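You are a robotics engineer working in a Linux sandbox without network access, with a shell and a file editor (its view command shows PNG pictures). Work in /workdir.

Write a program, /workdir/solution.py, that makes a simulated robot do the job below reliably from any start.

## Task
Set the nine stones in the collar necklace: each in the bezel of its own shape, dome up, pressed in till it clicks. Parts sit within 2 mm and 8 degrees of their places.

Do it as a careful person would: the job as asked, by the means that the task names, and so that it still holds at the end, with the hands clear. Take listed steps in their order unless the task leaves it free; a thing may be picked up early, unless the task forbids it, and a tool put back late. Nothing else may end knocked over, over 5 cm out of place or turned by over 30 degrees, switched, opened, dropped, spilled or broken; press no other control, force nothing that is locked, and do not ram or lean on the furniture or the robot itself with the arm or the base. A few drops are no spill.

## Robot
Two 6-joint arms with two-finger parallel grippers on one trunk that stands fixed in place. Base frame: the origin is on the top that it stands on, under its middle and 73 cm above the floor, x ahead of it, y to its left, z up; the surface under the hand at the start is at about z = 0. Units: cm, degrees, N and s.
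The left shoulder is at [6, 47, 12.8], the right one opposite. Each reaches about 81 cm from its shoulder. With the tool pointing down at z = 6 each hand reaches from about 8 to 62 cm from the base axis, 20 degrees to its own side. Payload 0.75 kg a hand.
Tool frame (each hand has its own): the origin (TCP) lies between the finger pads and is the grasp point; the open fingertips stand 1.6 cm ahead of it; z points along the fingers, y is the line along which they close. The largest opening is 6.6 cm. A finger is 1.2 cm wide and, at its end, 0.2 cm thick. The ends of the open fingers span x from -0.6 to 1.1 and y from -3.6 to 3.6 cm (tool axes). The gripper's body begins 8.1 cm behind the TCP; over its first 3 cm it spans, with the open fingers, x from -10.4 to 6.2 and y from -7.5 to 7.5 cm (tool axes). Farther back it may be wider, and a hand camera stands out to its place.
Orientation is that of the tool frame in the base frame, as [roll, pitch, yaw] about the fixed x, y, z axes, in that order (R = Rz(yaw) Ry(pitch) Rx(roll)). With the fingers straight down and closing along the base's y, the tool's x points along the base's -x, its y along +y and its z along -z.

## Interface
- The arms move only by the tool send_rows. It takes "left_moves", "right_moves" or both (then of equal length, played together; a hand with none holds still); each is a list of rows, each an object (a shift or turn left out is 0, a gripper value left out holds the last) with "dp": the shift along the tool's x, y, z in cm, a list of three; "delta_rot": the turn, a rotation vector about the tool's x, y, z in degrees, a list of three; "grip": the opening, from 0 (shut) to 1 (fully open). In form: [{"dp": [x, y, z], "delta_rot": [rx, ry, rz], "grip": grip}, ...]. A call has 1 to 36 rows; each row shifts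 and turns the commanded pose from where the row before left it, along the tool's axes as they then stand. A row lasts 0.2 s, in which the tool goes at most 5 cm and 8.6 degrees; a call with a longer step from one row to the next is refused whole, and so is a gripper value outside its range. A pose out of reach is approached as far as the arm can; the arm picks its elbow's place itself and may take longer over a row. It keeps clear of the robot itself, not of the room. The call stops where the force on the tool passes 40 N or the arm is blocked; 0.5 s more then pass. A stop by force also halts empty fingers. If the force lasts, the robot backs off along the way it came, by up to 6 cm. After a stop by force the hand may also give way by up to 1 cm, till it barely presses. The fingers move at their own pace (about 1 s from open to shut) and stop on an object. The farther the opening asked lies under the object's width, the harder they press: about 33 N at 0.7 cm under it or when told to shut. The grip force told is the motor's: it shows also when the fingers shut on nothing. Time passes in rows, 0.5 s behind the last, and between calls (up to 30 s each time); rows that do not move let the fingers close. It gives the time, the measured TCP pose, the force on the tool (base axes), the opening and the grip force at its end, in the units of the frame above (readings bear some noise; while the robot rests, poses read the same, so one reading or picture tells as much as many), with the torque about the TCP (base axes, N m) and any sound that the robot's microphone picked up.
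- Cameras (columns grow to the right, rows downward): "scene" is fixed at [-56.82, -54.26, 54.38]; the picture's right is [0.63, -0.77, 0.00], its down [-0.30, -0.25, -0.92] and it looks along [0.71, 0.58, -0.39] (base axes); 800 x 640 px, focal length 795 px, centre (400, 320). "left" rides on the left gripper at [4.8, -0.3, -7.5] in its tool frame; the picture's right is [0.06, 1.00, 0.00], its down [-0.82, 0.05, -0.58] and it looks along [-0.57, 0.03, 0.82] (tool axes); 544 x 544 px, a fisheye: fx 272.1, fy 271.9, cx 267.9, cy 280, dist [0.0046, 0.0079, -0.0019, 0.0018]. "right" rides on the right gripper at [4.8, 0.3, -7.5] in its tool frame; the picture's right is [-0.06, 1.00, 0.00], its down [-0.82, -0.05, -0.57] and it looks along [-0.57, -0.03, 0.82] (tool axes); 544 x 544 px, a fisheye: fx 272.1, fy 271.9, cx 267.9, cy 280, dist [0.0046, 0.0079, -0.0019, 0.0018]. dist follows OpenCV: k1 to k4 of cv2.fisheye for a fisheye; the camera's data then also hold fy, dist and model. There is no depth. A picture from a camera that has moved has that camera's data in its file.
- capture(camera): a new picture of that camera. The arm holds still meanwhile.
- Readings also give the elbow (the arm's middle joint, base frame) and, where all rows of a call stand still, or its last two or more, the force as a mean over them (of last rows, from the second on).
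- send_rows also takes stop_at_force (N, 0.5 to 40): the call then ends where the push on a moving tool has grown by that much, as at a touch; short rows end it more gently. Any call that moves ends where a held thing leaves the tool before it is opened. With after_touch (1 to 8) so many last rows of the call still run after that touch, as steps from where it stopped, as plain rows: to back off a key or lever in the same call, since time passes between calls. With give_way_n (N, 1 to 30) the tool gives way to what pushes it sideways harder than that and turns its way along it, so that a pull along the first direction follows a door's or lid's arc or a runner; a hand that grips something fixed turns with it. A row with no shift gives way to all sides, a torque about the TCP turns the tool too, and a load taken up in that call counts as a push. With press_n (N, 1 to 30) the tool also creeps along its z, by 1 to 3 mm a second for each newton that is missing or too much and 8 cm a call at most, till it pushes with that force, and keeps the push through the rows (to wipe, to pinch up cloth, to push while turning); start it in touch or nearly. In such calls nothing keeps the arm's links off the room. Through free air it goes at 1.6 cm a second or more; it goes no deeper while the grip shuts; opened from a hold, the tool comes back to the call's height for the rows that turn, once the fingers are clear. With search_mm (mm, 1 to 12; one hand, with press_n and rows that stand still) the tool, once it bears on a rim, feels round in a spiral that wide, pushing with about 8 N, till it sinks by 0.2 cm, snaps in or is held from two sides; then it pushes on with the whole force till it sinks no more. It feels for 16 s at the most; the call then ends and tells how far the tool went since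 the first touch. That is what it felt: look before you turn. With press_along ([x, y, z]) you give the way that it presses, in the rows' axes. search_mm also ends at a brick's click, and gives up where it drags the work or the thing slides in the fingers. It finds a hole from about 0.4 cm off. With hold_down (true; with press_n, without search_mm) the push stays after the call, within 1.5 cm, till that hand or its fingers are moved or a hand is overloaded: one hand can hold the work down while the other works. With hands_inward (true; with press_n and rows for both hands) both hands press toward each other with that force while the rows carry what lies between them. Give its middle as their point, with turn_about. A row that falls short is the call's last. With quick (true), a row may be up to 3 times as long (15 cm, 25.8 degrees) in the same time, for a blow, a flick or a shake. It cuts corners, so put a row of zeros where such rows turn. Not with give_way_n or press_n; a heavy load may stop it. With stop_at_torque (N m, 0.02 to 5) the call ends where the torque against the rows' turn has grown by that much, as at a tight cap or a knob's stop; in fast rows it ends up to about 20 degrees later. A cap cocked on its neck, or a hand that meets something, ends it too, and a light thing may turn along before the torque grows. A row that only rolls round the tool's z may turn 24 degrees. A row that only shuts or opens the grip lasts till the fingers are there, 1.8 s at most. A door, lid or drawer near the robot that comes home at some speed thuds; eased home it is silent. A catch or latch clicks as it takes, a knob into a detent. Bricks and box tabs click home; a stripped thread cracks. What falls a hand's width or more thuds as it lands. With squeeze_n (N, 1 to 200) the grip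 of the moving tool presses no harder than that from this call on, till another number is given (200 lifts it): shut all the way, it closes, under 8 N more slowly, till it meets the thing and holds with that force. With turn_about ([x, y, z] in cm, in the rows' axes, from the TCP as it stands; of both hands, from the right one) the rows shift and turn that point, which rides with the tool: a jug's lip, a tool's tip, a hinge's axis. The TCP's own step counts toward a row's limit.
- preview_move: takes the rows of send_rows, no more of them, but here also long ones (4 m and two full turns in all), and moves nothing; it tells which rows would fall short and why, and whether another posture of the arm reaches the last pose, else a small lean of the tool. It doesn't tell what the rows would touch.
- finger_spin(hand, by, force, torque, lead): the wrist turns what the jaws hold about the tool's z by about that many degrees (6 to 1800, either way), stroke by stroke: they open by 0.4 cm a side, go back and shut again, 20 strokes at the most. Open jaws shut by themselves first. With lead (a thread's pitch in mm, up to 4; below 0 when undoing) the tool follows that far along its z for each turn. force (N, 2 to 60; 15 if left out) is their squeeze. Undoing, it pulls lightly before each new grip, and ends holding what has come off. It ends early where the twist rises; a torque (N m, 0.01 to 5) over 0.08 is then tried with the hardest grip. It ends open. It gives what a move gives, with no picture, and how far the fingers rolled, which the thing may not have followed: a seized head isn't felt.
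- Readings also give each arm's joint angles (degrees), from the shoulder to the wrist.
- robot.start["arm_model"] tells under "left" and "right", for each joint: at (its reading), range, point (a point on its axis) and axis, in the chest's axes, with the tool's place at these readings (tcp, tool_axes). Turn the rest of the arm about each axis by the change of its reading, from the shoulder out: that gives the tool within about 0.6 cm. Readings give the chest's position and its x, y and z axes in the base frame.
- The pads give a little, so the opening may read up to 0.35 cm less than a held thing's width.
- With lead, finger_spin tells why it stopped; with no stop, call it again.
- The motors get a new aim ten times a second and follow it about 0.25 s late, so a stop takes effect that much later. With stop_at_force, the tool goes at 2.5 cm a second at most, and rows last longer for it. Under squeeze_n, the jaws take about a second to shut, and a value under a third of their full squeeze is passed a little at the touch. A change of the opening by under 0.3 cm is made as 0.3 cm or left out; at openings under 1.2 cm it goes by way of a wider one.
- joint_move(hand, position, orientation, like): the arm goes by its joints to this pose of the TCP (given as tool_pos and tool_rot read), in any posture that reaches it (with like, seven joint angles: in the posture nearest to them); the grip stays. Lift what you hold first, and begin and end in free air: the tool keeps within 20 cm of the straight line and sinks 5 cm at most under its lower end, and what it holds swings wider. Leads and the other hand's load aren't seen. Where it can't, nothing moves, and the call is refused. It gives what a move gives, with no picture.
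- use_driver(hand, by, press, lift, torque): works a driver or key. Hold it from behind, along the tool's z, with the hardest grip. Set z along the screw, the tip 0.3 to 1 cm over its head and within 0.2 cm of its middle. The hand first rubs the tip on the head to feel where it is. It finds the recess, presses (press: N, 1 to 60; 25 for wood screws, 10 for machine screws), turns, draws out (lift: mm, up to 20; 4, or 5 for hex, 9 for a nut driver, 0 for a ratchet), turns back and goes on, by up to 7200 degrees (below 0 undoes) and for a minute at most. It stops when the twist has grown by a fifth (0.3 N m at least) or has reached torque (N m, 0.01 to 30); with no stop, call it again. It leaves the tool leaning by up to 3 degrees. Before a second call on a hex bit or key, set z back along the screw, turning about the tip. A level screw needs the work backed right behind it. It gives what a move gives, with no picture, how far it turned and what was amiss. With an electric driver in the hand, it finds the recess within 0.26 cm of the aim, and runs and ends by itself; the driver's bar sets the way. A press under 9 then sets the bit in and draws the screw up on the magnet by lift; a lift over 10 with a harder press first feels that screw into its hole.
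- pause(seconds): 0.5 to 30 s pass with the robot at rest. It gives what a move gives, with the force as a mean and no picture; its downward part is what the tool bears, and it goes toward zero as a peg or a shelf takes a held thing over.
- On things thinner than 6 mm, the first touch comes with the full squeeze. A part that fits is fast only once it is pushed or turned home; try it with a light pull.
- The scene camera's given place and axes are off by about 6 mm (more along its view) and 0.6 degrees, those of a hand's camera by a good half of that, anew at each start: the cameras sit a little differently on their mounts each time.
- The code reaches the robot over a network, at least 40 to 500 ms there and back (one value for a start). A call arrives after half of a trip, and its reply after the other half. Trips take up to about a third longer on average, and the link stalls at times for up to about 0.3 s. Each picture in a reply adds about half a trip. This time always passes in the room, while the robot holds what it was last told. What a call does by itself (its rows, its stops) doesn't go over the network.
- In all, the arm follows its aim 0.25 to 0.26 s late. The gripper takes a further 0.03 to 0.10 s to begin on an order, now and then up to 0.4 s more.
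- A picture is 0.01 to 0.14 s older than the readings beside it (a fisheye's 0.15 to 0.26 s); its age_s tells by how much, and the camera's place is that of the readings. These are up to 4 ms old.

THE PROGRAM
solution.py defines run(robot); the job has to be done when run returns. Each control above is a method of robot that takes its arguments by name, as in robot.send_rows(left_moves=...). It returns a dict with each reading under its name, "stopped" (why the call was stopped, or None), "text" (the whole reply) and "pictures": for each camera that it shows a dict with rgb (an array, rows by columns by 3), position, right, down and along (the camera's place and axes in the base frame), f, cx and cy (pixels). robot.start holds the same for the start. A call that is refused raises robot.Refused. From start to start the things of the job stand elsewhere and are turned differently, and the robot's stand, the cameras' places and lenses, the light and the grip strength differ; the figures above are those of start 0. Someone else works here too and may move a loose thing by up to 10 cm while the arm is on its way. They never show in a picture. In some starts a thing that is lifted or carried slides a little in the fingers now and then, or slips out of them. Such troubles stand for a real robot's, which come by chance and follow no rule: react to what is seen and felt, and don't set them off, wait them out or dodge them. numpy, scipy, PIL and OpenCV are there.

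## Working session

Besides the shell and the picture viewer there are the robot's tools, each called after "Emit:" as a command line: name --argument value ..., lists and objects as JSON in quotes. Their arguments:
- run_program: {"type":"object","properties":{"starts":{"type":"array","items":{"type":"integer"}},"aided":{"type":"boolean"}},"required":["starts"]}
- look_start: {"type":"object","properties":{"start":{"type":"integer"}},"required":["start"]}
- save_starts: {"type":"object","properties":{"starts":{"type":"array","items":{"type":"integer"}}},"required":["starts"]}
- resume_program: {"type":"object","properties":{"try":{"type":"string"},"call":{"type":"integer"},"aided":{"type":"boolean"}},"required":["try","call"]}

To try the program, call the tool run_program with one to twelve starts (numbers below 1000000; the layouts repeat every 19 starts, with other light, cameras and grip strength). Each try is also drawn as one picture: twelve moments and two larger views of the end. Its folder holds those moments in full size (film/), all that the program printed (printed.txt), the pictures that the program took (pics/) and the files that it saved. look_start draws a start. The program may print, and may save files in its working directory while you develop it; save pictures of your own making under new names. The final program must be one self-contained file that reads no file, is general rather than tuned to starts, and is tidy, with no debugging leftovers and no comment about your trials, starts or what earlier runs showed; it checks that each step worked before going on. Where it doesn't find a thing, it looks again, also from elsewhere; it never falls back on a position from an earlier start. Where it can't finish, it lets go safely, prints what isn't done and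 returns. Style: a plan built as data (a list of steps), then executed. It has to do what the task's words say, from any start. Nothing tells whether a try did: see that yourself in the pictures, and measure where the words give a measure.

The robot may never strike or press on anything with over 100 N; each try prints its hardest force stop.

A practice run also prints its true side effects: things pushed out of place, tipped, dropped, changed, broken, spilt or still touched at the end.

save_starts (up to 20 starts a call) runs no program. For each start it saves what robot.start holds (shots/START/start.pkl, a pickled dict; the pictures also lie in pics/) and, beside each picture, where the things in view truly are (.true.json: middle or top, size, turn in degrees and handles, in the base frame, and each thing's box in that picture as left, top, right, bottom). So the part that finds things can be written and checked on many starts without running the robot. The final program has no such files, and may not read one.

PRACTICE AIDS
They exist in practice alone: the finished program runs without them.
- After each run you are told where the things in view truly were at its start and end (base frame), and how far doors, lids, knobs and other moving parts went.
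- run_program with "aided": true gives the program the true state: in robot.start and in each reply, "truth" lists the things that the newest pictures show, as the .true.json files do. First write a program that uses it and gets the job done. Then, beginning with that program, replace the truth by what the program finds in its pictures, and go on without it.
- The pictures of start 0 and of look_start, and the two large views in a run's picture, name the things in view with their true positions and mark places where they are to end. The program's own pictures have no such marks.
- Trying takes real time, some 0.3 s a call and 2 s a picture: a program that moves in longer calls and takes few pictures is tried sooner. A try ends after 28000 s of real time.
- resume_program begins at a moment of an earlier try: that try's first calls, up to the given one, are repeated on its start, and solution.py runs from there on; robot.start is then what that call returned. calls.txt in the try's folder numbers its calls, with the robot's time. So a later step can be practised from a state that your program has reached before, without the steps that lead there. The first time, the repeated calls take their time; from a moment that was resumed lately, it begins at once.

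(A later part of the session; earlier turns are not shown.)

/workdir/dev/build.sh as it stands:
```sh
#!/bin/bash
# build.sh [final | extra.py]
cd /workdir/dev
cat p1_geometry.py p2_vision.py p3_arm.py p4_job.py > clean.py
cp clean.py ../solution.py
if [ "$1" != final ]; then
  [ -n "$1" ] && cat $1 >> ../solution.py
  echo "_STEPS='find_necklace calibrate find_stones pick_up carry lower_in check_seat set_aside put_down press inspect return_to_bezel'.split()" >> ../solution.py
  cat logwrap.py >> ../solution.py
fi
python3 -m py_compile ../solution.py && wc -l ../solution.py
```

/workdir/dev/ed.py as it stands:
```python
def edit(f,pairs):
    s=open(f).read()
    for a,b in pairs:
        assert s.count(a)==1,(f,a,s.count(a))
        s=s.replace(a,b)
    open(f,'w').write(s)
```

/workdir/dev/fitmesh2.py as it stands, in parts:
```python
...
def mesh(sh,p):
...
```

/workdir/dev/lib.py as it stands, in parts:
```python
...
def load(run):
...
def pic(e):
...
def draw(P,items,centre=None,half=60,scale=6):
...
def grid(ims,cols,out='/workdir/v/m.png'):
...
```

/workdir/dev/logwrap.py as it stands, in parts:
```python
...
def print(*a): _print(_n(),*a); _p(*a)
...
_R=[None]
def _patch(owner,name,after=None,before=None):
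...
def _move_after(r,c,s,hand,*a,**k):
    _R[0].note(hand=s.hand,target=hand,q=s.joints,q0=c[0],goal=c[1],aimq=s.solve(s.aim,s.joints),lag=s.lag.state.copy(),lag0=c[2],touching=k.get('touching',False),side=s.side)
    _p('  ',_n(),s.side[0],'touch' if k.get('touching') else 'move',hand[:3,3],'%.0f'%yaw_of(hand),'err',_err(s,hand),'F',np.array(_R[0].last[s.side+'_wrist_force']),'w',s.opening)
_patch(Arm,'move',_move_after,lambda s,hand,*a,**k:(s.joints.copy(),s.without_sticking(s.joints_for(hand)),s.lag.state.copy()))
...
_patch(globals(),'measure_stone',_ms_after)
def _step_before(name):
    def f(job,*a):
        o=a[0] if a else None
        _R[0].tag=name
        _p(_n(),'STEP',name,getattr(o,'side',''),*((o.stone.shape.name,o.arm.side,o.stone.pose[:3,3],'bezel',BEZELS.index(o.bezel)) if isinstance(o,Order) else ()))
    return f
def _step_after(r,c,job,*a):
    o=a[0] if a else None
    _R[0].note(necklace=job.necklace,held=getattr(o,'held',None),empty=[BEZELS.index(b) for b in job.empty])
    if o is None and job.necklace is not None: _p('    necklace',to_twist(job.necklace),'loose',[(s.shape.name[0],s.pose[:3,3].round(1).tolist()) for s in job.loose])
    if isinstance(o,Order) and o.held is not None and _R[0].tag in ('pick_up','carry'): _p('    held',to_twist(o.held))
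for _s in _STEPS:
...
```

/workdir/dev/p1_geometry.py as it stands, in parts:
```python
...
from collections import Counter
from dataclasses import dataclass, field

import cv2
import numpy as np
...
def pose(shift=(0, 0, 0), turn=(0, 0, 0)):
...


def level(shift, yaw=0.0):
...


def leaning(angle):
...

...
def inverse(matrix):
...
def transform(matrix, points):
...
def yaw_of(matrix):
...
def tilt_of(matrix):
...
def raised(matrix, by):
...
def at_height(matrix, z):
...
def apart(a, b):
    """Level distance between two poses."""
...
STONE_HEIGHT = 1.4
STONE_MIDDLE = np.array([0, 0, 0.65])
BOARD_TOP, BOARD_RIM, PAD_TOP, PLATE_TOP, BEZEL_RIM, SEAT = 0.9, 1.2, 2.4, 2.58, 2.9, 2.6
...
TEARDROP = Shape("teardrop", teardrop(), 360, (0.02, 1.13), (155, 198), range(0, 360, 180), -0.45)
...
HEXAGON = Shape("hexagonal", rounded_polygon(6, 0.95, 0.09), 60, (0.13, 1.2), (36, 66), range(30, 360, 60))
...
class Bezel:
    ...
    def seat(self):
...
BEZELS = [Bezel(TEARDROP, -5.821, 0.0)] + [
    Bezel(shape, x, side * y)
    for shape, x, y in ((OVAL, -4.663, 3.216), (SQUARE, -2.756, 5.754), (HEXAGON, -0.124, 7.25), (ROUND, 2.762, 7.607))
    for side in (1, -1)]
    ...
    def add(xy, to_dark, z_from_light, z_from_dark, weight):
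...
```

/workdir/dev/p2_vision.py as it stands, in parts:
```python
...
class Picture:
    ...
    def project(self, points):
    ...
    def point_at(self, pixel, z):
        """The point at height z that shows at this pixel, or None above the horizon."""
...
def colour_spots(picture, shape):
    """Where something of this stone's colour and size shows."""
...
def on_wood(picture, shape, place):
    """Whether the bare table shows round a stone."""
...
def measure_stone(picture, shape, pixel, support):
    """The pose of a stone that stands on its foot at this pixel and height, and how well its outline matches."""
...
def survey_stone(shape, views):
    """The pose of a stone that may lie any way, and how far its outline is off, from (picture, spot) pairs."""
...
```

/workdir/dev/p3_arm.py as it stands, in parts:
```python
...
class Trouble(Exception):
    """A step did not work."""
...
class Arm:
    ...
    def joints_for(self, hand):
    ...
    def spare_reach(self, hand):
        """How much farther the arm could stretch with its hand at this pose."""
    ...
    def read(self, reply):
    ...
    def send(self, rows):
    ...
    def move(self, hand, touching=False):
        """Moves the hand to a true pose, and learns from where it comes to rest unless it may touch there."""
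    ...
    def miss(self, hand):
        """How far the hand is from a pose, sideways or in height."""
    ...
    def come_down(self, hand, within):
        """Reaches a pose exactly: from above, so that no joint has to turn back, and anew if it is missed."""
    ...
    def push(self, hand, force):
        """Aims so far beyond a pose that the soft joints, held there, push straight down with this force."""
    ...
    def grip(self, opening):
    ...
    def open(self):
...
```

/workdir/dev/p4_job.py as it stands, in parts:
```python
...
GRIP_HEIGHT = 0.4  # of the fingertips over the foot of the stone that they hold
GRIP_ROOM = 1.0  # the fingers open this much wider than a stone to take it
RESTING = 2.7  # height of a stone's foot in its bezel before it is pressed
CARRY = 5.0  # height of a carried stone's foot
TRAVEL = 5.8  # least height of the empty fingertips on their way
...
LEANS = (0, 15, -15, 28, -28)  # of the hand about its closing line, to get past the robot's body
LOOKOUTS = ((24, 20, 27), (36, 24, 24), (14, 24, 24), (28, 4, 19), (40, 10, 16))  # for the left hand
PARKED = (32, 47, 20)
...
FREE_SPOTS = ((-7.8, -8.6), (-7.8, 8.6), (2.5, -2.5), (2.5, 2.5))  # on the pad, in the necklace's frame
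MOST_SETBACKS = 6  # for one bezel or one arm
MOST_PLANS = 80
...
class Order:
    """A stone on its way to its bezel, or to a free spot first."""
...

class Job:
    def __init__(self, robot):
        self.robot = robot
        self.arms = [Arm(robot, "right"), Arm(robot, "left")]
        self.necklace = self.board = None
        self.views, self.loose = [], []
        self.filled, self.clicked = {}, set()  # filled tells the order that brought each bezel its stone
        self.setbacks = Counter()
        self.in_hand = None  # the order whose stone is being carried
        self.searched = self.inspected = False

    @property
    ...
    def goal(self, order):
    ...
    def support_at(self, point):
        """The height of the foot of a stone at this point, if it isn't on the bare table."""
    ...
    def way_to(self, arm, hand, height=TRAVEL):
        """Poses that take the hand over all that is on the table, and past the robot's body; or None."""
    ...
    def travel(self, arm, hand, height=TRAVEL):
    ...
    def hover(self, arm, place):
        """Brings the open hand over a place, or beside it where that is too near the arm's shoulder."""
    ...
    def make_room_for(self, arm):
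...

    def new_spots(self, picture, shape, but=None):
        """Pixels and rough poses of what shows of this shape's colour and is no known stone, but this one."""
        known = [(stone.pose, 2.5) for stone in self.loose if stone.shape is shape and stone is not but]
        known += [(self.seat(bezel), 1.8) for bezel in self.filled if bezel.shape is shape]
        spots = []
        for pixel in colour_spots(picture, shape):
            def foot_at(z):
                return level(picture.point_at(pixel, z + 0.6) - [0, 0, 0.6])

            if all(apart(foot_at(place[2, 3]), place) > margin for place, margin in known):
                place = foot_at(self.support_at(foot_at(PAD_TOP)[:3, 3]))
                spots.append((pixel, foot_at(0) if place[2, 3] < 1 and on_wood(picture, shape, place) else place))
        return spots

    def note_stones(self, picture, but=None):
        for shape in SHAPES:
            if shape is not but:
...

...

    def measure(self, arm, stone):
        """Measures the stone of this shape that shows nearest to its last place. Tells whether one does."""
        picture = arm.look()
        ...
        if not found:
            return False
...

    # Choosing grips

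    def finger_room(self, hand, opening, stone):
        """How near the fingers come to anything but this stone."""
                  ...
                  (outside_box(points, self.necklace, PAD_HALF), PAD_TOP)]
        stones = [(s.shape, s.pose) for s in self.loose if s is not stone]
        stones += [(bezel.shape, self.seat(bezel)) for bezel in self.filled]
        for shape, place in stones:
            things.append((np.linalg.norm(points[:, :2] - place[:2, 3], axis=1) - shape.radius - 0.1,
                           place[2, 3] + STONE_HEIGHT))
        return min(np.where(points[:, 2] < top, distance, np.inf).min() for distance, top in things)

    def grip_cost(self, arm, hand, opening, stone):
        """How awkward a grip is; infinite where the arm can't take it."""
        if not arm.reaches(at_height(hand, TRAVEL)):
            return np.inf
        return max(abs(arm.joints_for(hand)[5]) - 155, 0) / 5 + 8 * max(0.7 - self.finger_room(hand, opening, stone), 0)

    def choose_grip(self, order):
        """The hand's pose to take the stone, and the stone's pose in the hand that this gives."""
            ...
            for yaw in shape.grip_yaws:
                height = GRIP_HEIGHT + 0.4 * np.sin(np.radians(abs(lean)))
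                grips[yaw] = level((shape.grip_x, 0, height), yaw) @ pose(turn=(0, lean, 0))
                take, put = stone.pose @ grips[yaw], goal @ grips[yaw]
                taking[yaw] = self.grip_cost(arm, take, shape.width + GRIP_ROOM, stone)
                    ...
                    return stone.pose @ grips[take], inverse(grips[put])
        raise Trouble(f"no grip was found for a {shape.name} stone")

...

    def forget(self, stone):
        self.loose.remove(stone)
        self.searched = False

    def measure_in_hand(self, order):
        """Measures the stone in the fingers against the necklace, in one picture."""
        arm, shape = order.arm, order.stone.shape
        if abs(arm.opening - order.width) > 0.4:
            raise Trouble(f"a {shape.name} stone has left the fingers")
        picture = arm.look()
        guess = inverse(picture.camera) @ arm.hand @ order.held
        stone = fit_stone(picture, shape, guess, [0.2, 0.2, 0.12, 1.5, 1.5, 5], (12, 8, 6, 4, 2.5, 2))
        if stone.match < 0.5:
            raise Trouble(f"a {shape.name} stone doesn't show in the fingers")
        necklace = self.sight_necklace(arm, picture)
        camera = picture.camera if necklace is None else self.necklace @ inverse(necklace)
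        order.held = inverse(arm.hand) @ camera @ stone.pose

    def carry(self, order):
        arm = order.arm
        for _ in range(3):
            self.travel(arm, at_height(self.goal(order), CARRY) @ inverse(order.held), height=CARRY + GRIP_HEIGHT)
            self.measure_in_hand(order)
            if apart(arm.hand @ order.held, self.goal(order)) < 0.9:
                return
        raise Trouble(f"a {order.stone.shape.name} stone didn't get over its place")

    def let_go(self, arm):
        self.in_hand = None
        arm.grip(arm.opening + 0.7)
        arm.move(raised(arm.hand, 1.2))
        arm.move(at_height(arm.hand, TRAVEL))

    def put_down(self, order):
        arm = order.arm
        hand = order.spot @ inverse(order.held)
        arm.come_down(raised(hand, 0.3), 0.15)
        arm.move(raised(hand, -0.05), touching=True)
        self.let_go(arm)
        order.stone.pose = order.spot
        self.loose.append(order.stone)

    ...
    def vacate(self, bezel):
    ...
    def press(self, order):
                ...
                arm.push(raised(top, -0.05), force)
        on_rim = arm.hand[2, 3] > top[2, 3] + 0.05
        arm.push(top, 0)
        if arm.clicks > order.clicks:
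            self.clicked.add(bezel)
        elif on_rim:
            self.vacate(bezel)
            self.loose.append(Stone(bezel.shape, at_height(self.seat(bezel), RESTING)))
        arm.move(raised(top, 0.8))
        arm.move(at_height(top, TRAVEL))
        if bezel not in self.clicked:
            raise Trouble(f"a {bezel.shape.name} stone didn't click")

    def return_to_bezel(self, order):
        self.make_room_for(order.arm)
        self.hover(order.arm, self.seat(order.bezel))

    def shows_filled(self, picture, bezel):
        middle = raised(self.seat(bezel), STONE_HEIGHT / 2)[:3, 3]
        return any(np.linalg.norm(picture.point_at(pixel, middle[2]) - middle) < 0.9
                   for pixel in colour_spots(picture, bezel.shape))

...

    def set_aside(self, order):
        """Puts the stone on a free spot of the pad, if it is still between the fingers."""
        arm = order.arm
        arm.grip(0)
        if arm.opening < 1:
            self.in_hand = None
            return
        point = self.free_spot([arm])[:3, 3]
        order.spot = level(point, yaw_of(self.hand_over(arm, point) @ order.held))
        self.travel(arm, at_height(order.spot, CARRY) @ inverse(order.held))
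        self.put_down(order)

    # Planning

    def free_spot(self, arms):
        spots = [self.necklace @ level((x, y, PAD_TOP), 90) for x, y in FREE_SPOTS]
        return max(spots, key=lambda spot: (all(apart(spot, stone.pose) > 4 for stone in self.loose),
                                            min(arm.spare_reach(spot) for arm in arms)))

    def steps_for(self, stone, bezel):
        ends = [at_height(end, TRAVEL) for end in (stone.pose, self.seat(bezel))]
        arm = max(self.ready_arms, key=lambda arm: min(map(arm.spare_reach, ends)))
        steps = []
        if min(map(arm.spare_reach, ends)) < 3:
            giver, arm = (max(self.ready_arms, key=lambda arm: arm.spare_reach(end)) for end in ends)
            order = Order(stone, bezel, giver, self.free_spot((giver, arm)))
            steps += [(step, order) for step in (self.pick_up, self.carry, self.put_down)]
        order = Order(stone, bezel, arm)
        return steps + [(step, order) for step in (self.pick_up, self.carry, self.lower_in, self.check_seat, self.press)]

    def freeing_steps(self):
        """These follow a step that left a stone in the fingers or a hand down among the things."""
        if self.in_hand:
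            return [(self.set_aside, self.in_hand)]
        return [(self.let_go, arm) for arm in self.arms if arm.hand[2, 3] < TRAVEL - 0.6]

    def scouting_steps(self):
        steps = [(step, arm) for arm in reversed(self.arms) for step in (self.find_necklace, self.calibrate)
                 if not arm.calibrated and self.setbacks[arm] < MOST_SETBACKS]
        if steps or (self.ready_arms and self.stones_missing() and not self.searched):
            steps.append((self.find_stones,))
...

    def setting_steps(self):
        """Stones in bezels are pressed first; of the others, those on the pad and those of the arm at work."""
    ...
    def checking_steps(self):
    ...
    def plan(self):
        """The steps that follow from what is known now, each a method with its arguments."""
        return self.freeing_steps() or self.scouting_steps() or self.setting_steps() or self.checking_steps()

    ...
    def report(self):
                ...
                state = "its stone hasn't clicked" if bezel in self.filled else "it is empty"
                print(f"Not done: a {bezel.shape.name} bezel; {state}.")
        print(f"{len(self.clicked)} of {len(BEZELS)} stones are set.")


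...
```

```bash
cd /workdir/dev; python3 - <<'E'
from ed import edit
s=open('p4_job.py').read()
def between(a,b):
    i=s.index(a); return s[i:s.index(b,i)]
edit('p4_job.py',[
("""LOOKOUTS =""","""STEEP_LEANS = range(-40, 41, 5)  # to turn a fallen stone up
GRIPPER_CORNERS = ((-10.7, 0, 9.7), (6.0, 0, 7.8))  # what comes lowest when the hand leans
LOOKOUTS ="""),
("MOST_SETBACKS = 6","MOST_SETBACKS = 10"),
("""        self.in_hand = None  # the order whose stone is being carried
""","""        self.in_hand = None  # the order whose stone is being carried
        self.awkward = None  # the order whose stone can't be set from where or how it lies
"""),
(between('    def new_spots(','    def note_stones('),'''    def new_spots(self, picture, shape, but=None):
        """What shows of this shape's colour and is no known stone, but this one; each with its rough pose."""
        known = [(stone.pose, 2.5) for stone in self.loose if stone.shape is shape and stone is not but]
        known += [(self.seat(bezel), 1.8) for bezel in self.filled if bezel.shape is shape]
        spots = []
        for spot in colour_spots(picture, shape):
            def foot_at(z):
                return level(picture.point_at(spot.pixel, z + 0.6) - [0, 0, 0.6])

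            if all(apart(foot_at(place[2, 3]), place) > margin for place, margin in known):
                place = foot_at(self.support_at(foot_at(PAD_TOP)[:3, 3]))
                spots.append((spot, foot_at(0) if place[2, 3] < 1 and on_wood(picture, shape, place) else place))
        return spots

'''),
(between('    def measure(self, arm, stone):','    # Choosing grips'),'''    def forget(self, stone):
        self.loose.remove(stone)
        self.searched = False

    def locate(self, order):
        """Measures an upright stone from right above it, and follows it if it has been moved."""
        arm, stone = order.arm, order.stone
        self.make_room_for(arm)
        for _ in range(4):
            expected = stone.pose
            self.hover(arm, expected)
            picture = arm.look()
            found = [measure_stone(picture, stone.shape, spot.pixel, place[2, 3])
                     for spot, place in self.new_spots(picture, stone.shape, stone) if apart(place, expected) < 12]
            found = [seen for seen, match in found if match > 0.6]
            if not found:
                break
            stone.pose = min(found, key=lambda seen: apart(seen, expected))
            self.note_stones(picture, stone.shape)
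            if apart(stone.pose, expected) < 3:
                return
        self.forget(stone)
        raise Trouble(f"the {stone.shape.name} stone isn't where it was")

    def survey(self, order):
        """Measures, from several sides, a stone that may have fallen over or against something."""
        arm, stone, shape = order.arm, order.stone, order.stone.shape
        self.make_room_for(arm)
        self.hover(arm, stone.pose)
        hands = [level((*stone.pose[:2, 3], TRAVEL), yaw) @ pose((5, 0, 0)) for yaw in range(0, 360, 72)]
        views = []
        for hand in sorted(filter(arm.reaches, hands), key=lambda hand: arm.joints_for(hand)[5]):
            if self.way_to(arm, hand):
                self.travel(arm, hand)
                picture = arm.look()
                spots = sorted(self.new_spots(picture, shape, stone), key=lambda spot: apart(spot[1], stone.pose))
                views += [(picture, spot) for spot, place in spots[:1] if apart(place, stone.pose) < 3]
        seen, misfit = survey_stone(shape, views) if len(views) > 1 else (None, np.inf)
        if misfit > 0.06:
            self.forget(stone)
            raise Trouble(f"the {shape.name} stone isn't where it was")
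        stone.pose = seen if tilt_of(seen) > 10 else level(seen[:3, 3], yaw_of(seen))
        if tilt_of(seen) > 10 or all(self.finger_room(stone.pose @ shape_grip(shape, yaw), shape.width + GRIP_ROOM, stone) < 0.2
                                     for yaw in shape.grip_yaws):
            self.awkward = order
            raise Trouble(f"the {shape.name} stone lies awkwardly")

'''),
("""class Job:
""",'''def wall_grip(shape, yaw, lean=0):
    """The hand's pose, in a stone's frame, that holds it by its wall."""
    return level((shape.grip_x, 0, GRIP_HEIGHT + 0.4 * np.sin(np.radians(abs(lean)))), yaw) @ leaning(lean)


def above(hand, floor):
    """A leaning hand's pose, raised if need be so that the corners of its fingertips stay clear of this height."""
    return raised(hand, max(floor + 0.3 + 0.5 * abs(hand[2, 0]) - hand[2, 3], 0))


def clears_stones(hand):
    """Whether the body of a leaning hand stays above the set stones."""
    return transform(hand, GRIPPER_CORNERS)[:, 2].min() > SEAT + STONE_HEIGHT + 0.2


class Job:
'''),
("shape_grip(shape, yaw)","wall_grip(shape, yaw)"),
("""        stones = [(s.shape, s.pose) for s in self.loose if s is not stone]
        stones += [(bezel.shape, self.seat(bezel)) for bezel in self.filled]
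        for shape, place in stones:
            things.append((np.linalg.norm(points[:, :2] - place[:2, 3], axis=1) - shape.radius - 0.1,
                           place[2, 3] + STONE_HEIGHT))
""","""        parts = [(other.shape, other.pose, other.pose[2, 3] + STONE_HEIGHT) for other in self.loose if other is not stone]
        parts += [(b.shape, self.seat(b), SEAT + STONE_HEIGHT if b in self.filled else BEZEL_RIM) for b in BEZELS]
        things += [(np.linalg.norm(points[:, :2] - place[:2, 3], axis=1) - shape.radius - 0.1, top)
                   for shape, place, top in parts]
"""),
("""    def grip_cost(self, arm, hand, opening, stone):
""","""    def tightness(self, hand, opening, stone):
        return 8 * max(0.7 - self.finger_room(hand, opening, stone), 0)

    def grip_cost(self, arm, hand, opening, stone):
"""),
("/ 5 + 8 * max(0.7 - self.finger_room(hand, opening, stone), 0)","/ 5 + self.tightness(hand, opening, stone)"),
("""                height = GRIP_HEIGHT + 0.4 * np.sin(np.radians(abs(lean)))
                grips[yaw] = level((shape.grip_x, 0, height), yaw) @ pose(turn=(0, lean, 0))
""","""                grips[yaw] = wall_grip(shape, yaw, lean)
"""),
(between('        raise Trouble(f"no grip was found','    def measure_in_hand('),'''        raise Trouble(f"no grip was found for the {shape.name} stone")

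    def choose_righting_grip(self, order):
        """The hand's pose and opening for a grip that has room, and from which it can turn the stone upwards."""
        stone = order.stone
        middle = transform(stone.pose, STONE_MIDDLE)
        points = transform(stone.pose, stone.shape.mesh) - middle
        first_yaw = yaw_of(stone.pose @ leaning(-90) if 20 < tilt_of(stone.pose) < 160 else stone.pose)

        def along_closing(yaw):
            return points @ level((0, 0, 0), yaw)[:3, 1]

        choices = []
        for yaw in first_yaw + np.arange(0, 360, 15):
            opening = 2 * abs(along_closing(yaw)).max() + GRIP_ROOM
            slant = abs(np.log(np.ptp(along_closing(yaw + 5)) / np.ptp(along_closing(yaw - 5))))
            for lean, aside in product(STEEP_LEANS, (0, -0.3, 0.3)):
                hand = above(level(middle, yaw) @ leaning(lean) @ pose((aside, 0, -0.4)), middle[2] + points[:, 2].min())
                if clears_stones(hand):
                    tilt = min(tilt_of(leaning(back) @ inverse(hand) @ stone.pose) for back in range(-30, 41, 5))
                    cost = tilt / 25 + abs(lean) / 100 + 20 * slant + abs(aside) + self.tightness(hand, opening, stone)
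                    choices.append((cost, hand, opening))
        order.arm.grip(min(choices, key=lambda choice: choice[0])[2])
        for _, hand, opening in sorted(choices, key=lambda choice: choice[0])[:100]:
            if self.way_to(order.arm, hand):
                return hand, opening
        raise Trouble(f"no grip was found for the {stone.shape.name} stone")

    # Setting a stone

    def grasp(self, order, hand, held, least, most):
        """Takes the stone, which has to stop the fingers between these two openings."""
        arm = order.arm
        over = raised(hand, STONE_HEIGHT - GRIP_HEIGHT + 0.35)
        self.travel(arm, at_height(hand, max(over[2, 3] + 1.2, 4.8)), height=4.8)
        arm.move(over)
        if arm.miss(over) > 0.18:
            arm.come_down(over, 0.18)
        arm.move(hand)
        if arm.miss(hand) > 0.13:
            arm.come_down(hand, 0.1)
        arm.grip(0)
        self.forget(order.stone)
        if not least < arm.opening < most:
            raise Trouble(f"the grip on the {order.stone.shape.name} stone failed")
        order.held, order.width = pose((inverse(arm.hand) @ hand)[:3, 3] * (1, 0, 1)) @ held, arm.opening
        self.in_hand = order

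    def pick_up(self, order):
        width = order.stone.shape.width
        order.arm.grip(width + GRIP_ROOM)
        self.grasp(order, *self.choose_grip(order), width - 0.45, width + 0.25)

    def pick_up_awkward(self, order):
        self.awkward = None
        hand, opening = self.choose_righting_grip(order)
        order.arm.grip(opening)
        self.grasp(order, hand, inverse(hand) @ order.stone.pose, 1, opening - 0.5)

'''),
("arm.come_down(raised(hand, 0.3), 0.15)","arm.come_down(raised(hand, 0.4), 0.15)"),
(between("        on_rim = arm.hand","    def return_to_bezel"),'''        arm.push(top, 0)
        if arm.clicks > order.clicks:
            self.clicked.add(bezel)
        else:
            self.vacate(bezel)
            order.stone.pose, self.awkward = at_height(self.seat(bezel), RESTING), order
            self.loose.append(order.stone)
        arm.move(raised(top, 0.8))
        arm.move(at_height(top, TRAVEL))
        if bezel not in self.clicked:
            raise Trouble(f"the {bezel.shape.name} stone didn't click")

'''),
("""picture.point_at(pixel, middle[2]) - middle) < 0.9
                   for pixel in""","""picture.point_at(spot.pixel, middle[2]) - middle) < 0.9
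                   for spot in"""),
(between("    def set_aside(","    def freeing_steps"),'''    def set_aside(self, order):
        """Puts the stone, if it is still between the fingers, on the pad, as upright as the hand can turn it."""
        arm = order.arm
        arm.grip(0)
        if arm.opening < 1:
            self.in_hand = None
            return
        choices = []
        for spot, lean, turn in product(self.free_spots(), STEEP_LEANS, range(-150, 181, 30)):
            place = level((0, 0, 0), yaw_of(arm.hand) + turn) @ leaning(lean) @ order.held
            lowest = transform(place, order.stone.shape.mesh)[:, 2].min()
            place = pose(spot[:3, 3] - (*transform(place, STONE_MIDDLE)[:2], lowest)) @ place
            hand = above(place @ inverse(order.held), PAD_TOP - 0.1)
            if clears_stones(hand):
                choices.append((tilt_of(place) / 10 + apart(spot, self.necklace) / 5 + abs(turn) / 360, hand))
        for _, hand in sorted(choices, key=lambda choice: choice[0]):
            if self.way_to(arm, hand):
                order.spot = hand @ order.held
                self.travel(arm, at_height(hand, TRAVEL))
                self.put_down(order)
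                return
        raise Trouble(f"there is no place to put the {order.stone.shape.name} stone")

    # Planning

    def free_spots(self):
        spots = [self.necklace @ level((x, y, PAD_TOP), 90) for x, y in FREE_SPOTS]
        return [spot for spot in spots if all(apart(spot, stone.pose) > 4 for stone in self.loose)] or spots

    def steps_for(self, stone, bezel):
        """Where no arm reaches both the stone and the bezel, one leaves the stone on the pad for the other."""
        look = self.survey if any(self.setbacks[b] for b in BEZELS if b.shape is bezel.shape) else self.locate
        ends = [at_height(end, TRAVEL) for end in (stone.pose, self.seat(bezel))]
        arm = max(self.ready_arms, key=lambda arm: min(map(arm.spare_reach, ends)))
        steps = []
        if min(map(arm.spare_reach, ends)) < 3:
            giver, arm = (max(self.ready_arms, key=lambda arm: arm.spare_reach(end)) for end in ends)
            spot = max(self.free_spots(), key=lambda spot: min(giver.spare_reach(spot), arm.spare_reach(spot)))
            order = Order(stone, bezel, giver, spot)
            steps += [(step, order) for step in (look, self.pick_up, self.carry, self.put_down)]
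        order = Order(stone, bezel, arm)
        return steps + [(step, order)
                        for step in (look, self.pick_up, self.carry, self.lower_in, self.check_seat, self.press)]

'''),
("""    def scouting_steps(self):
""","""    def righting_steps(self):
        return [(step, self.awkward) for step in (self.pick_up_awkward, self.set_aside)] if self.awkward else []

    def scouting_steps(self):
"""),
("        return self.freeing_steps() or self.scouting_steps() or self.setting_steps() or self.checking_steps()","""        return (self.freeing_steps() or self.righting_steps() or self.scouting_steps() or self.setting_steps()
                or self.checking_steps())"""),
])
s=open('p4_job.py').read()
import re
s=re.sub(r'f"a \{','f"the {',s).replace('Not done: a {bezel.shape.name} bezel; {state}.','Not done: one {bezel.shape.name} bezel; {state}.')
open('p4_job.py','w').write(s)
edit('p1_geometry.py',[("from dataclasses import dataclass, field\n","from dataclasses import dataclass, field\nfrom itertools import product\n")])
edit('build.sh',[("find_stones pick_up carry","find_stones locate survey pick_up pick_up_awkward carry")])
edit('logwrap.py',[("def _step_before(name):","""def _sv_after(r,c,shape,views):
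    _R[0].log[-1].setdefault('surveys',[]).append((shape.name,r[0],r[1],[(p.camera,s.pixel,s.outline) for p,s in views]))
    print('survey',shape.name,len(views),'views; middle',transform(r[0],STONE_MIDDLE),'tilt %.0f towards %.0f misfit %.3f'%(tilt_of(r[0]),yaw_of(r[0]@leaning(-90)),r[1]))
_patch(globals(),'survey_stone',_sv_after)
def _step_before(name):"""),
("hand[:3,3],'%.0f'%yaw_of(hand),'err'","hand[:3,3],'%.0f'%yaw_of(hand)+(' lean %.0f'%-np.degrees(np.arcsin(hand[2,0])) if abs(hand[2,0])>.1 else ''),'err'"),
("('pick_up','carry')","('pick_up','pick_up_awkward','carry')")])
E
cat > x6.py <<'E'


# ---- development: drops injected to exercise the recovery
_carry=Job.carry; _count=Counter(); _rng=np.random.default_rng()
def _dropping(self,order):
    _count[order.bezel]+=1
    if _count[order.bezel]==1 and _rng.random()<0.55:
        arm=order.arm; goal=at_height(self.goal(order),CARRY)@inverse(order.held)
        mid=at_height(arm.hand,goal[2,3]); mid[:2,3]+=_rng.uniform(0.25,0.92)*(goal[:2,3]-mid[:2,3])
        self.travel(arm,mid,height=CARRY+GRIP_HEIGHT)
        arm.send([{"grip":(arm.opening+0.8)/6.6,"dp":[0.3,0,0]},{"dp":[0.8,0,0]},{"dp":[0.8,0,0]}])
        arm.aim=None
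        raise Trouble(f'INJECTED drop {order.stone.shape.name} {mid[:3,3]}')
    _carry(self,order)
Job.carry=_dropping
E
./build.sh x6.py
cat > r8.py <<'E'
exec(open('/workdir/dev/lib.py').read())
import time
# synthetic check of survey_stone and the grip choice
L=load('019_start18')
V=[]
for n in (374,402,409):
    e=L['log'][n-1]; P=pic(e); sp=min(colour_spots(P,HEXAGON),key=lambda s:np.linalg.norm(s.pixel-(270,190))); V.append((P,sp))
t=time.time(); T,m=survey_stone(HEXAGON,V[1:]); print(transform(T,STONE_MIDDLE),tilt_of(T),yaw_of(T@leaning(-90)),m,time.time()-t)
ims=[draw(P,[(P.project(transform(T,HEXAGON.mesh)),(0,255,0),'hull'),(P.project(transform(T,HEXAGON.mesh[:30])),(0,0,255),'hull')],s.pixel,40,4) for P,s in V[1:]]
V=[]
for n in (49,75,82):
    e=L['log'][n-1]; P=pic(e); sp=min(colour_spots(P,TEARDROP),key=lambda s:np.linalg.norm(s.pixel-(270,190))); V.append((P,sp))
t=time.time(); T,m=survey_stone(TEARDROP,V[1:]); print(transform(T,STONE_MIDDLE),tilt_of(T),yaw_of(T@leaning(-90)),m,time.time()-t)
ims+=[draw(P,[(P.project(transform(T,TEARDROP.mesh)),(0,255,0),'hull'),(P.project(transform(T,TEARDROP.mesh[:48])),(0,0,255),'hull')],s.pixel,40,4) for P,s in V[1:]]
grid(ims,4)
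E
python3 r8.py
```

```text
1582 ../solution.py
[21.38 -6.52  1.96] 131.06121005031054 86.23678545524682 0.016808553874880658 0.20392465591430664
[ 24.3  -12.13   1.79] 151.0815615486526 98.52589217518849 0.013680100655947151 0.46636414527893066
```

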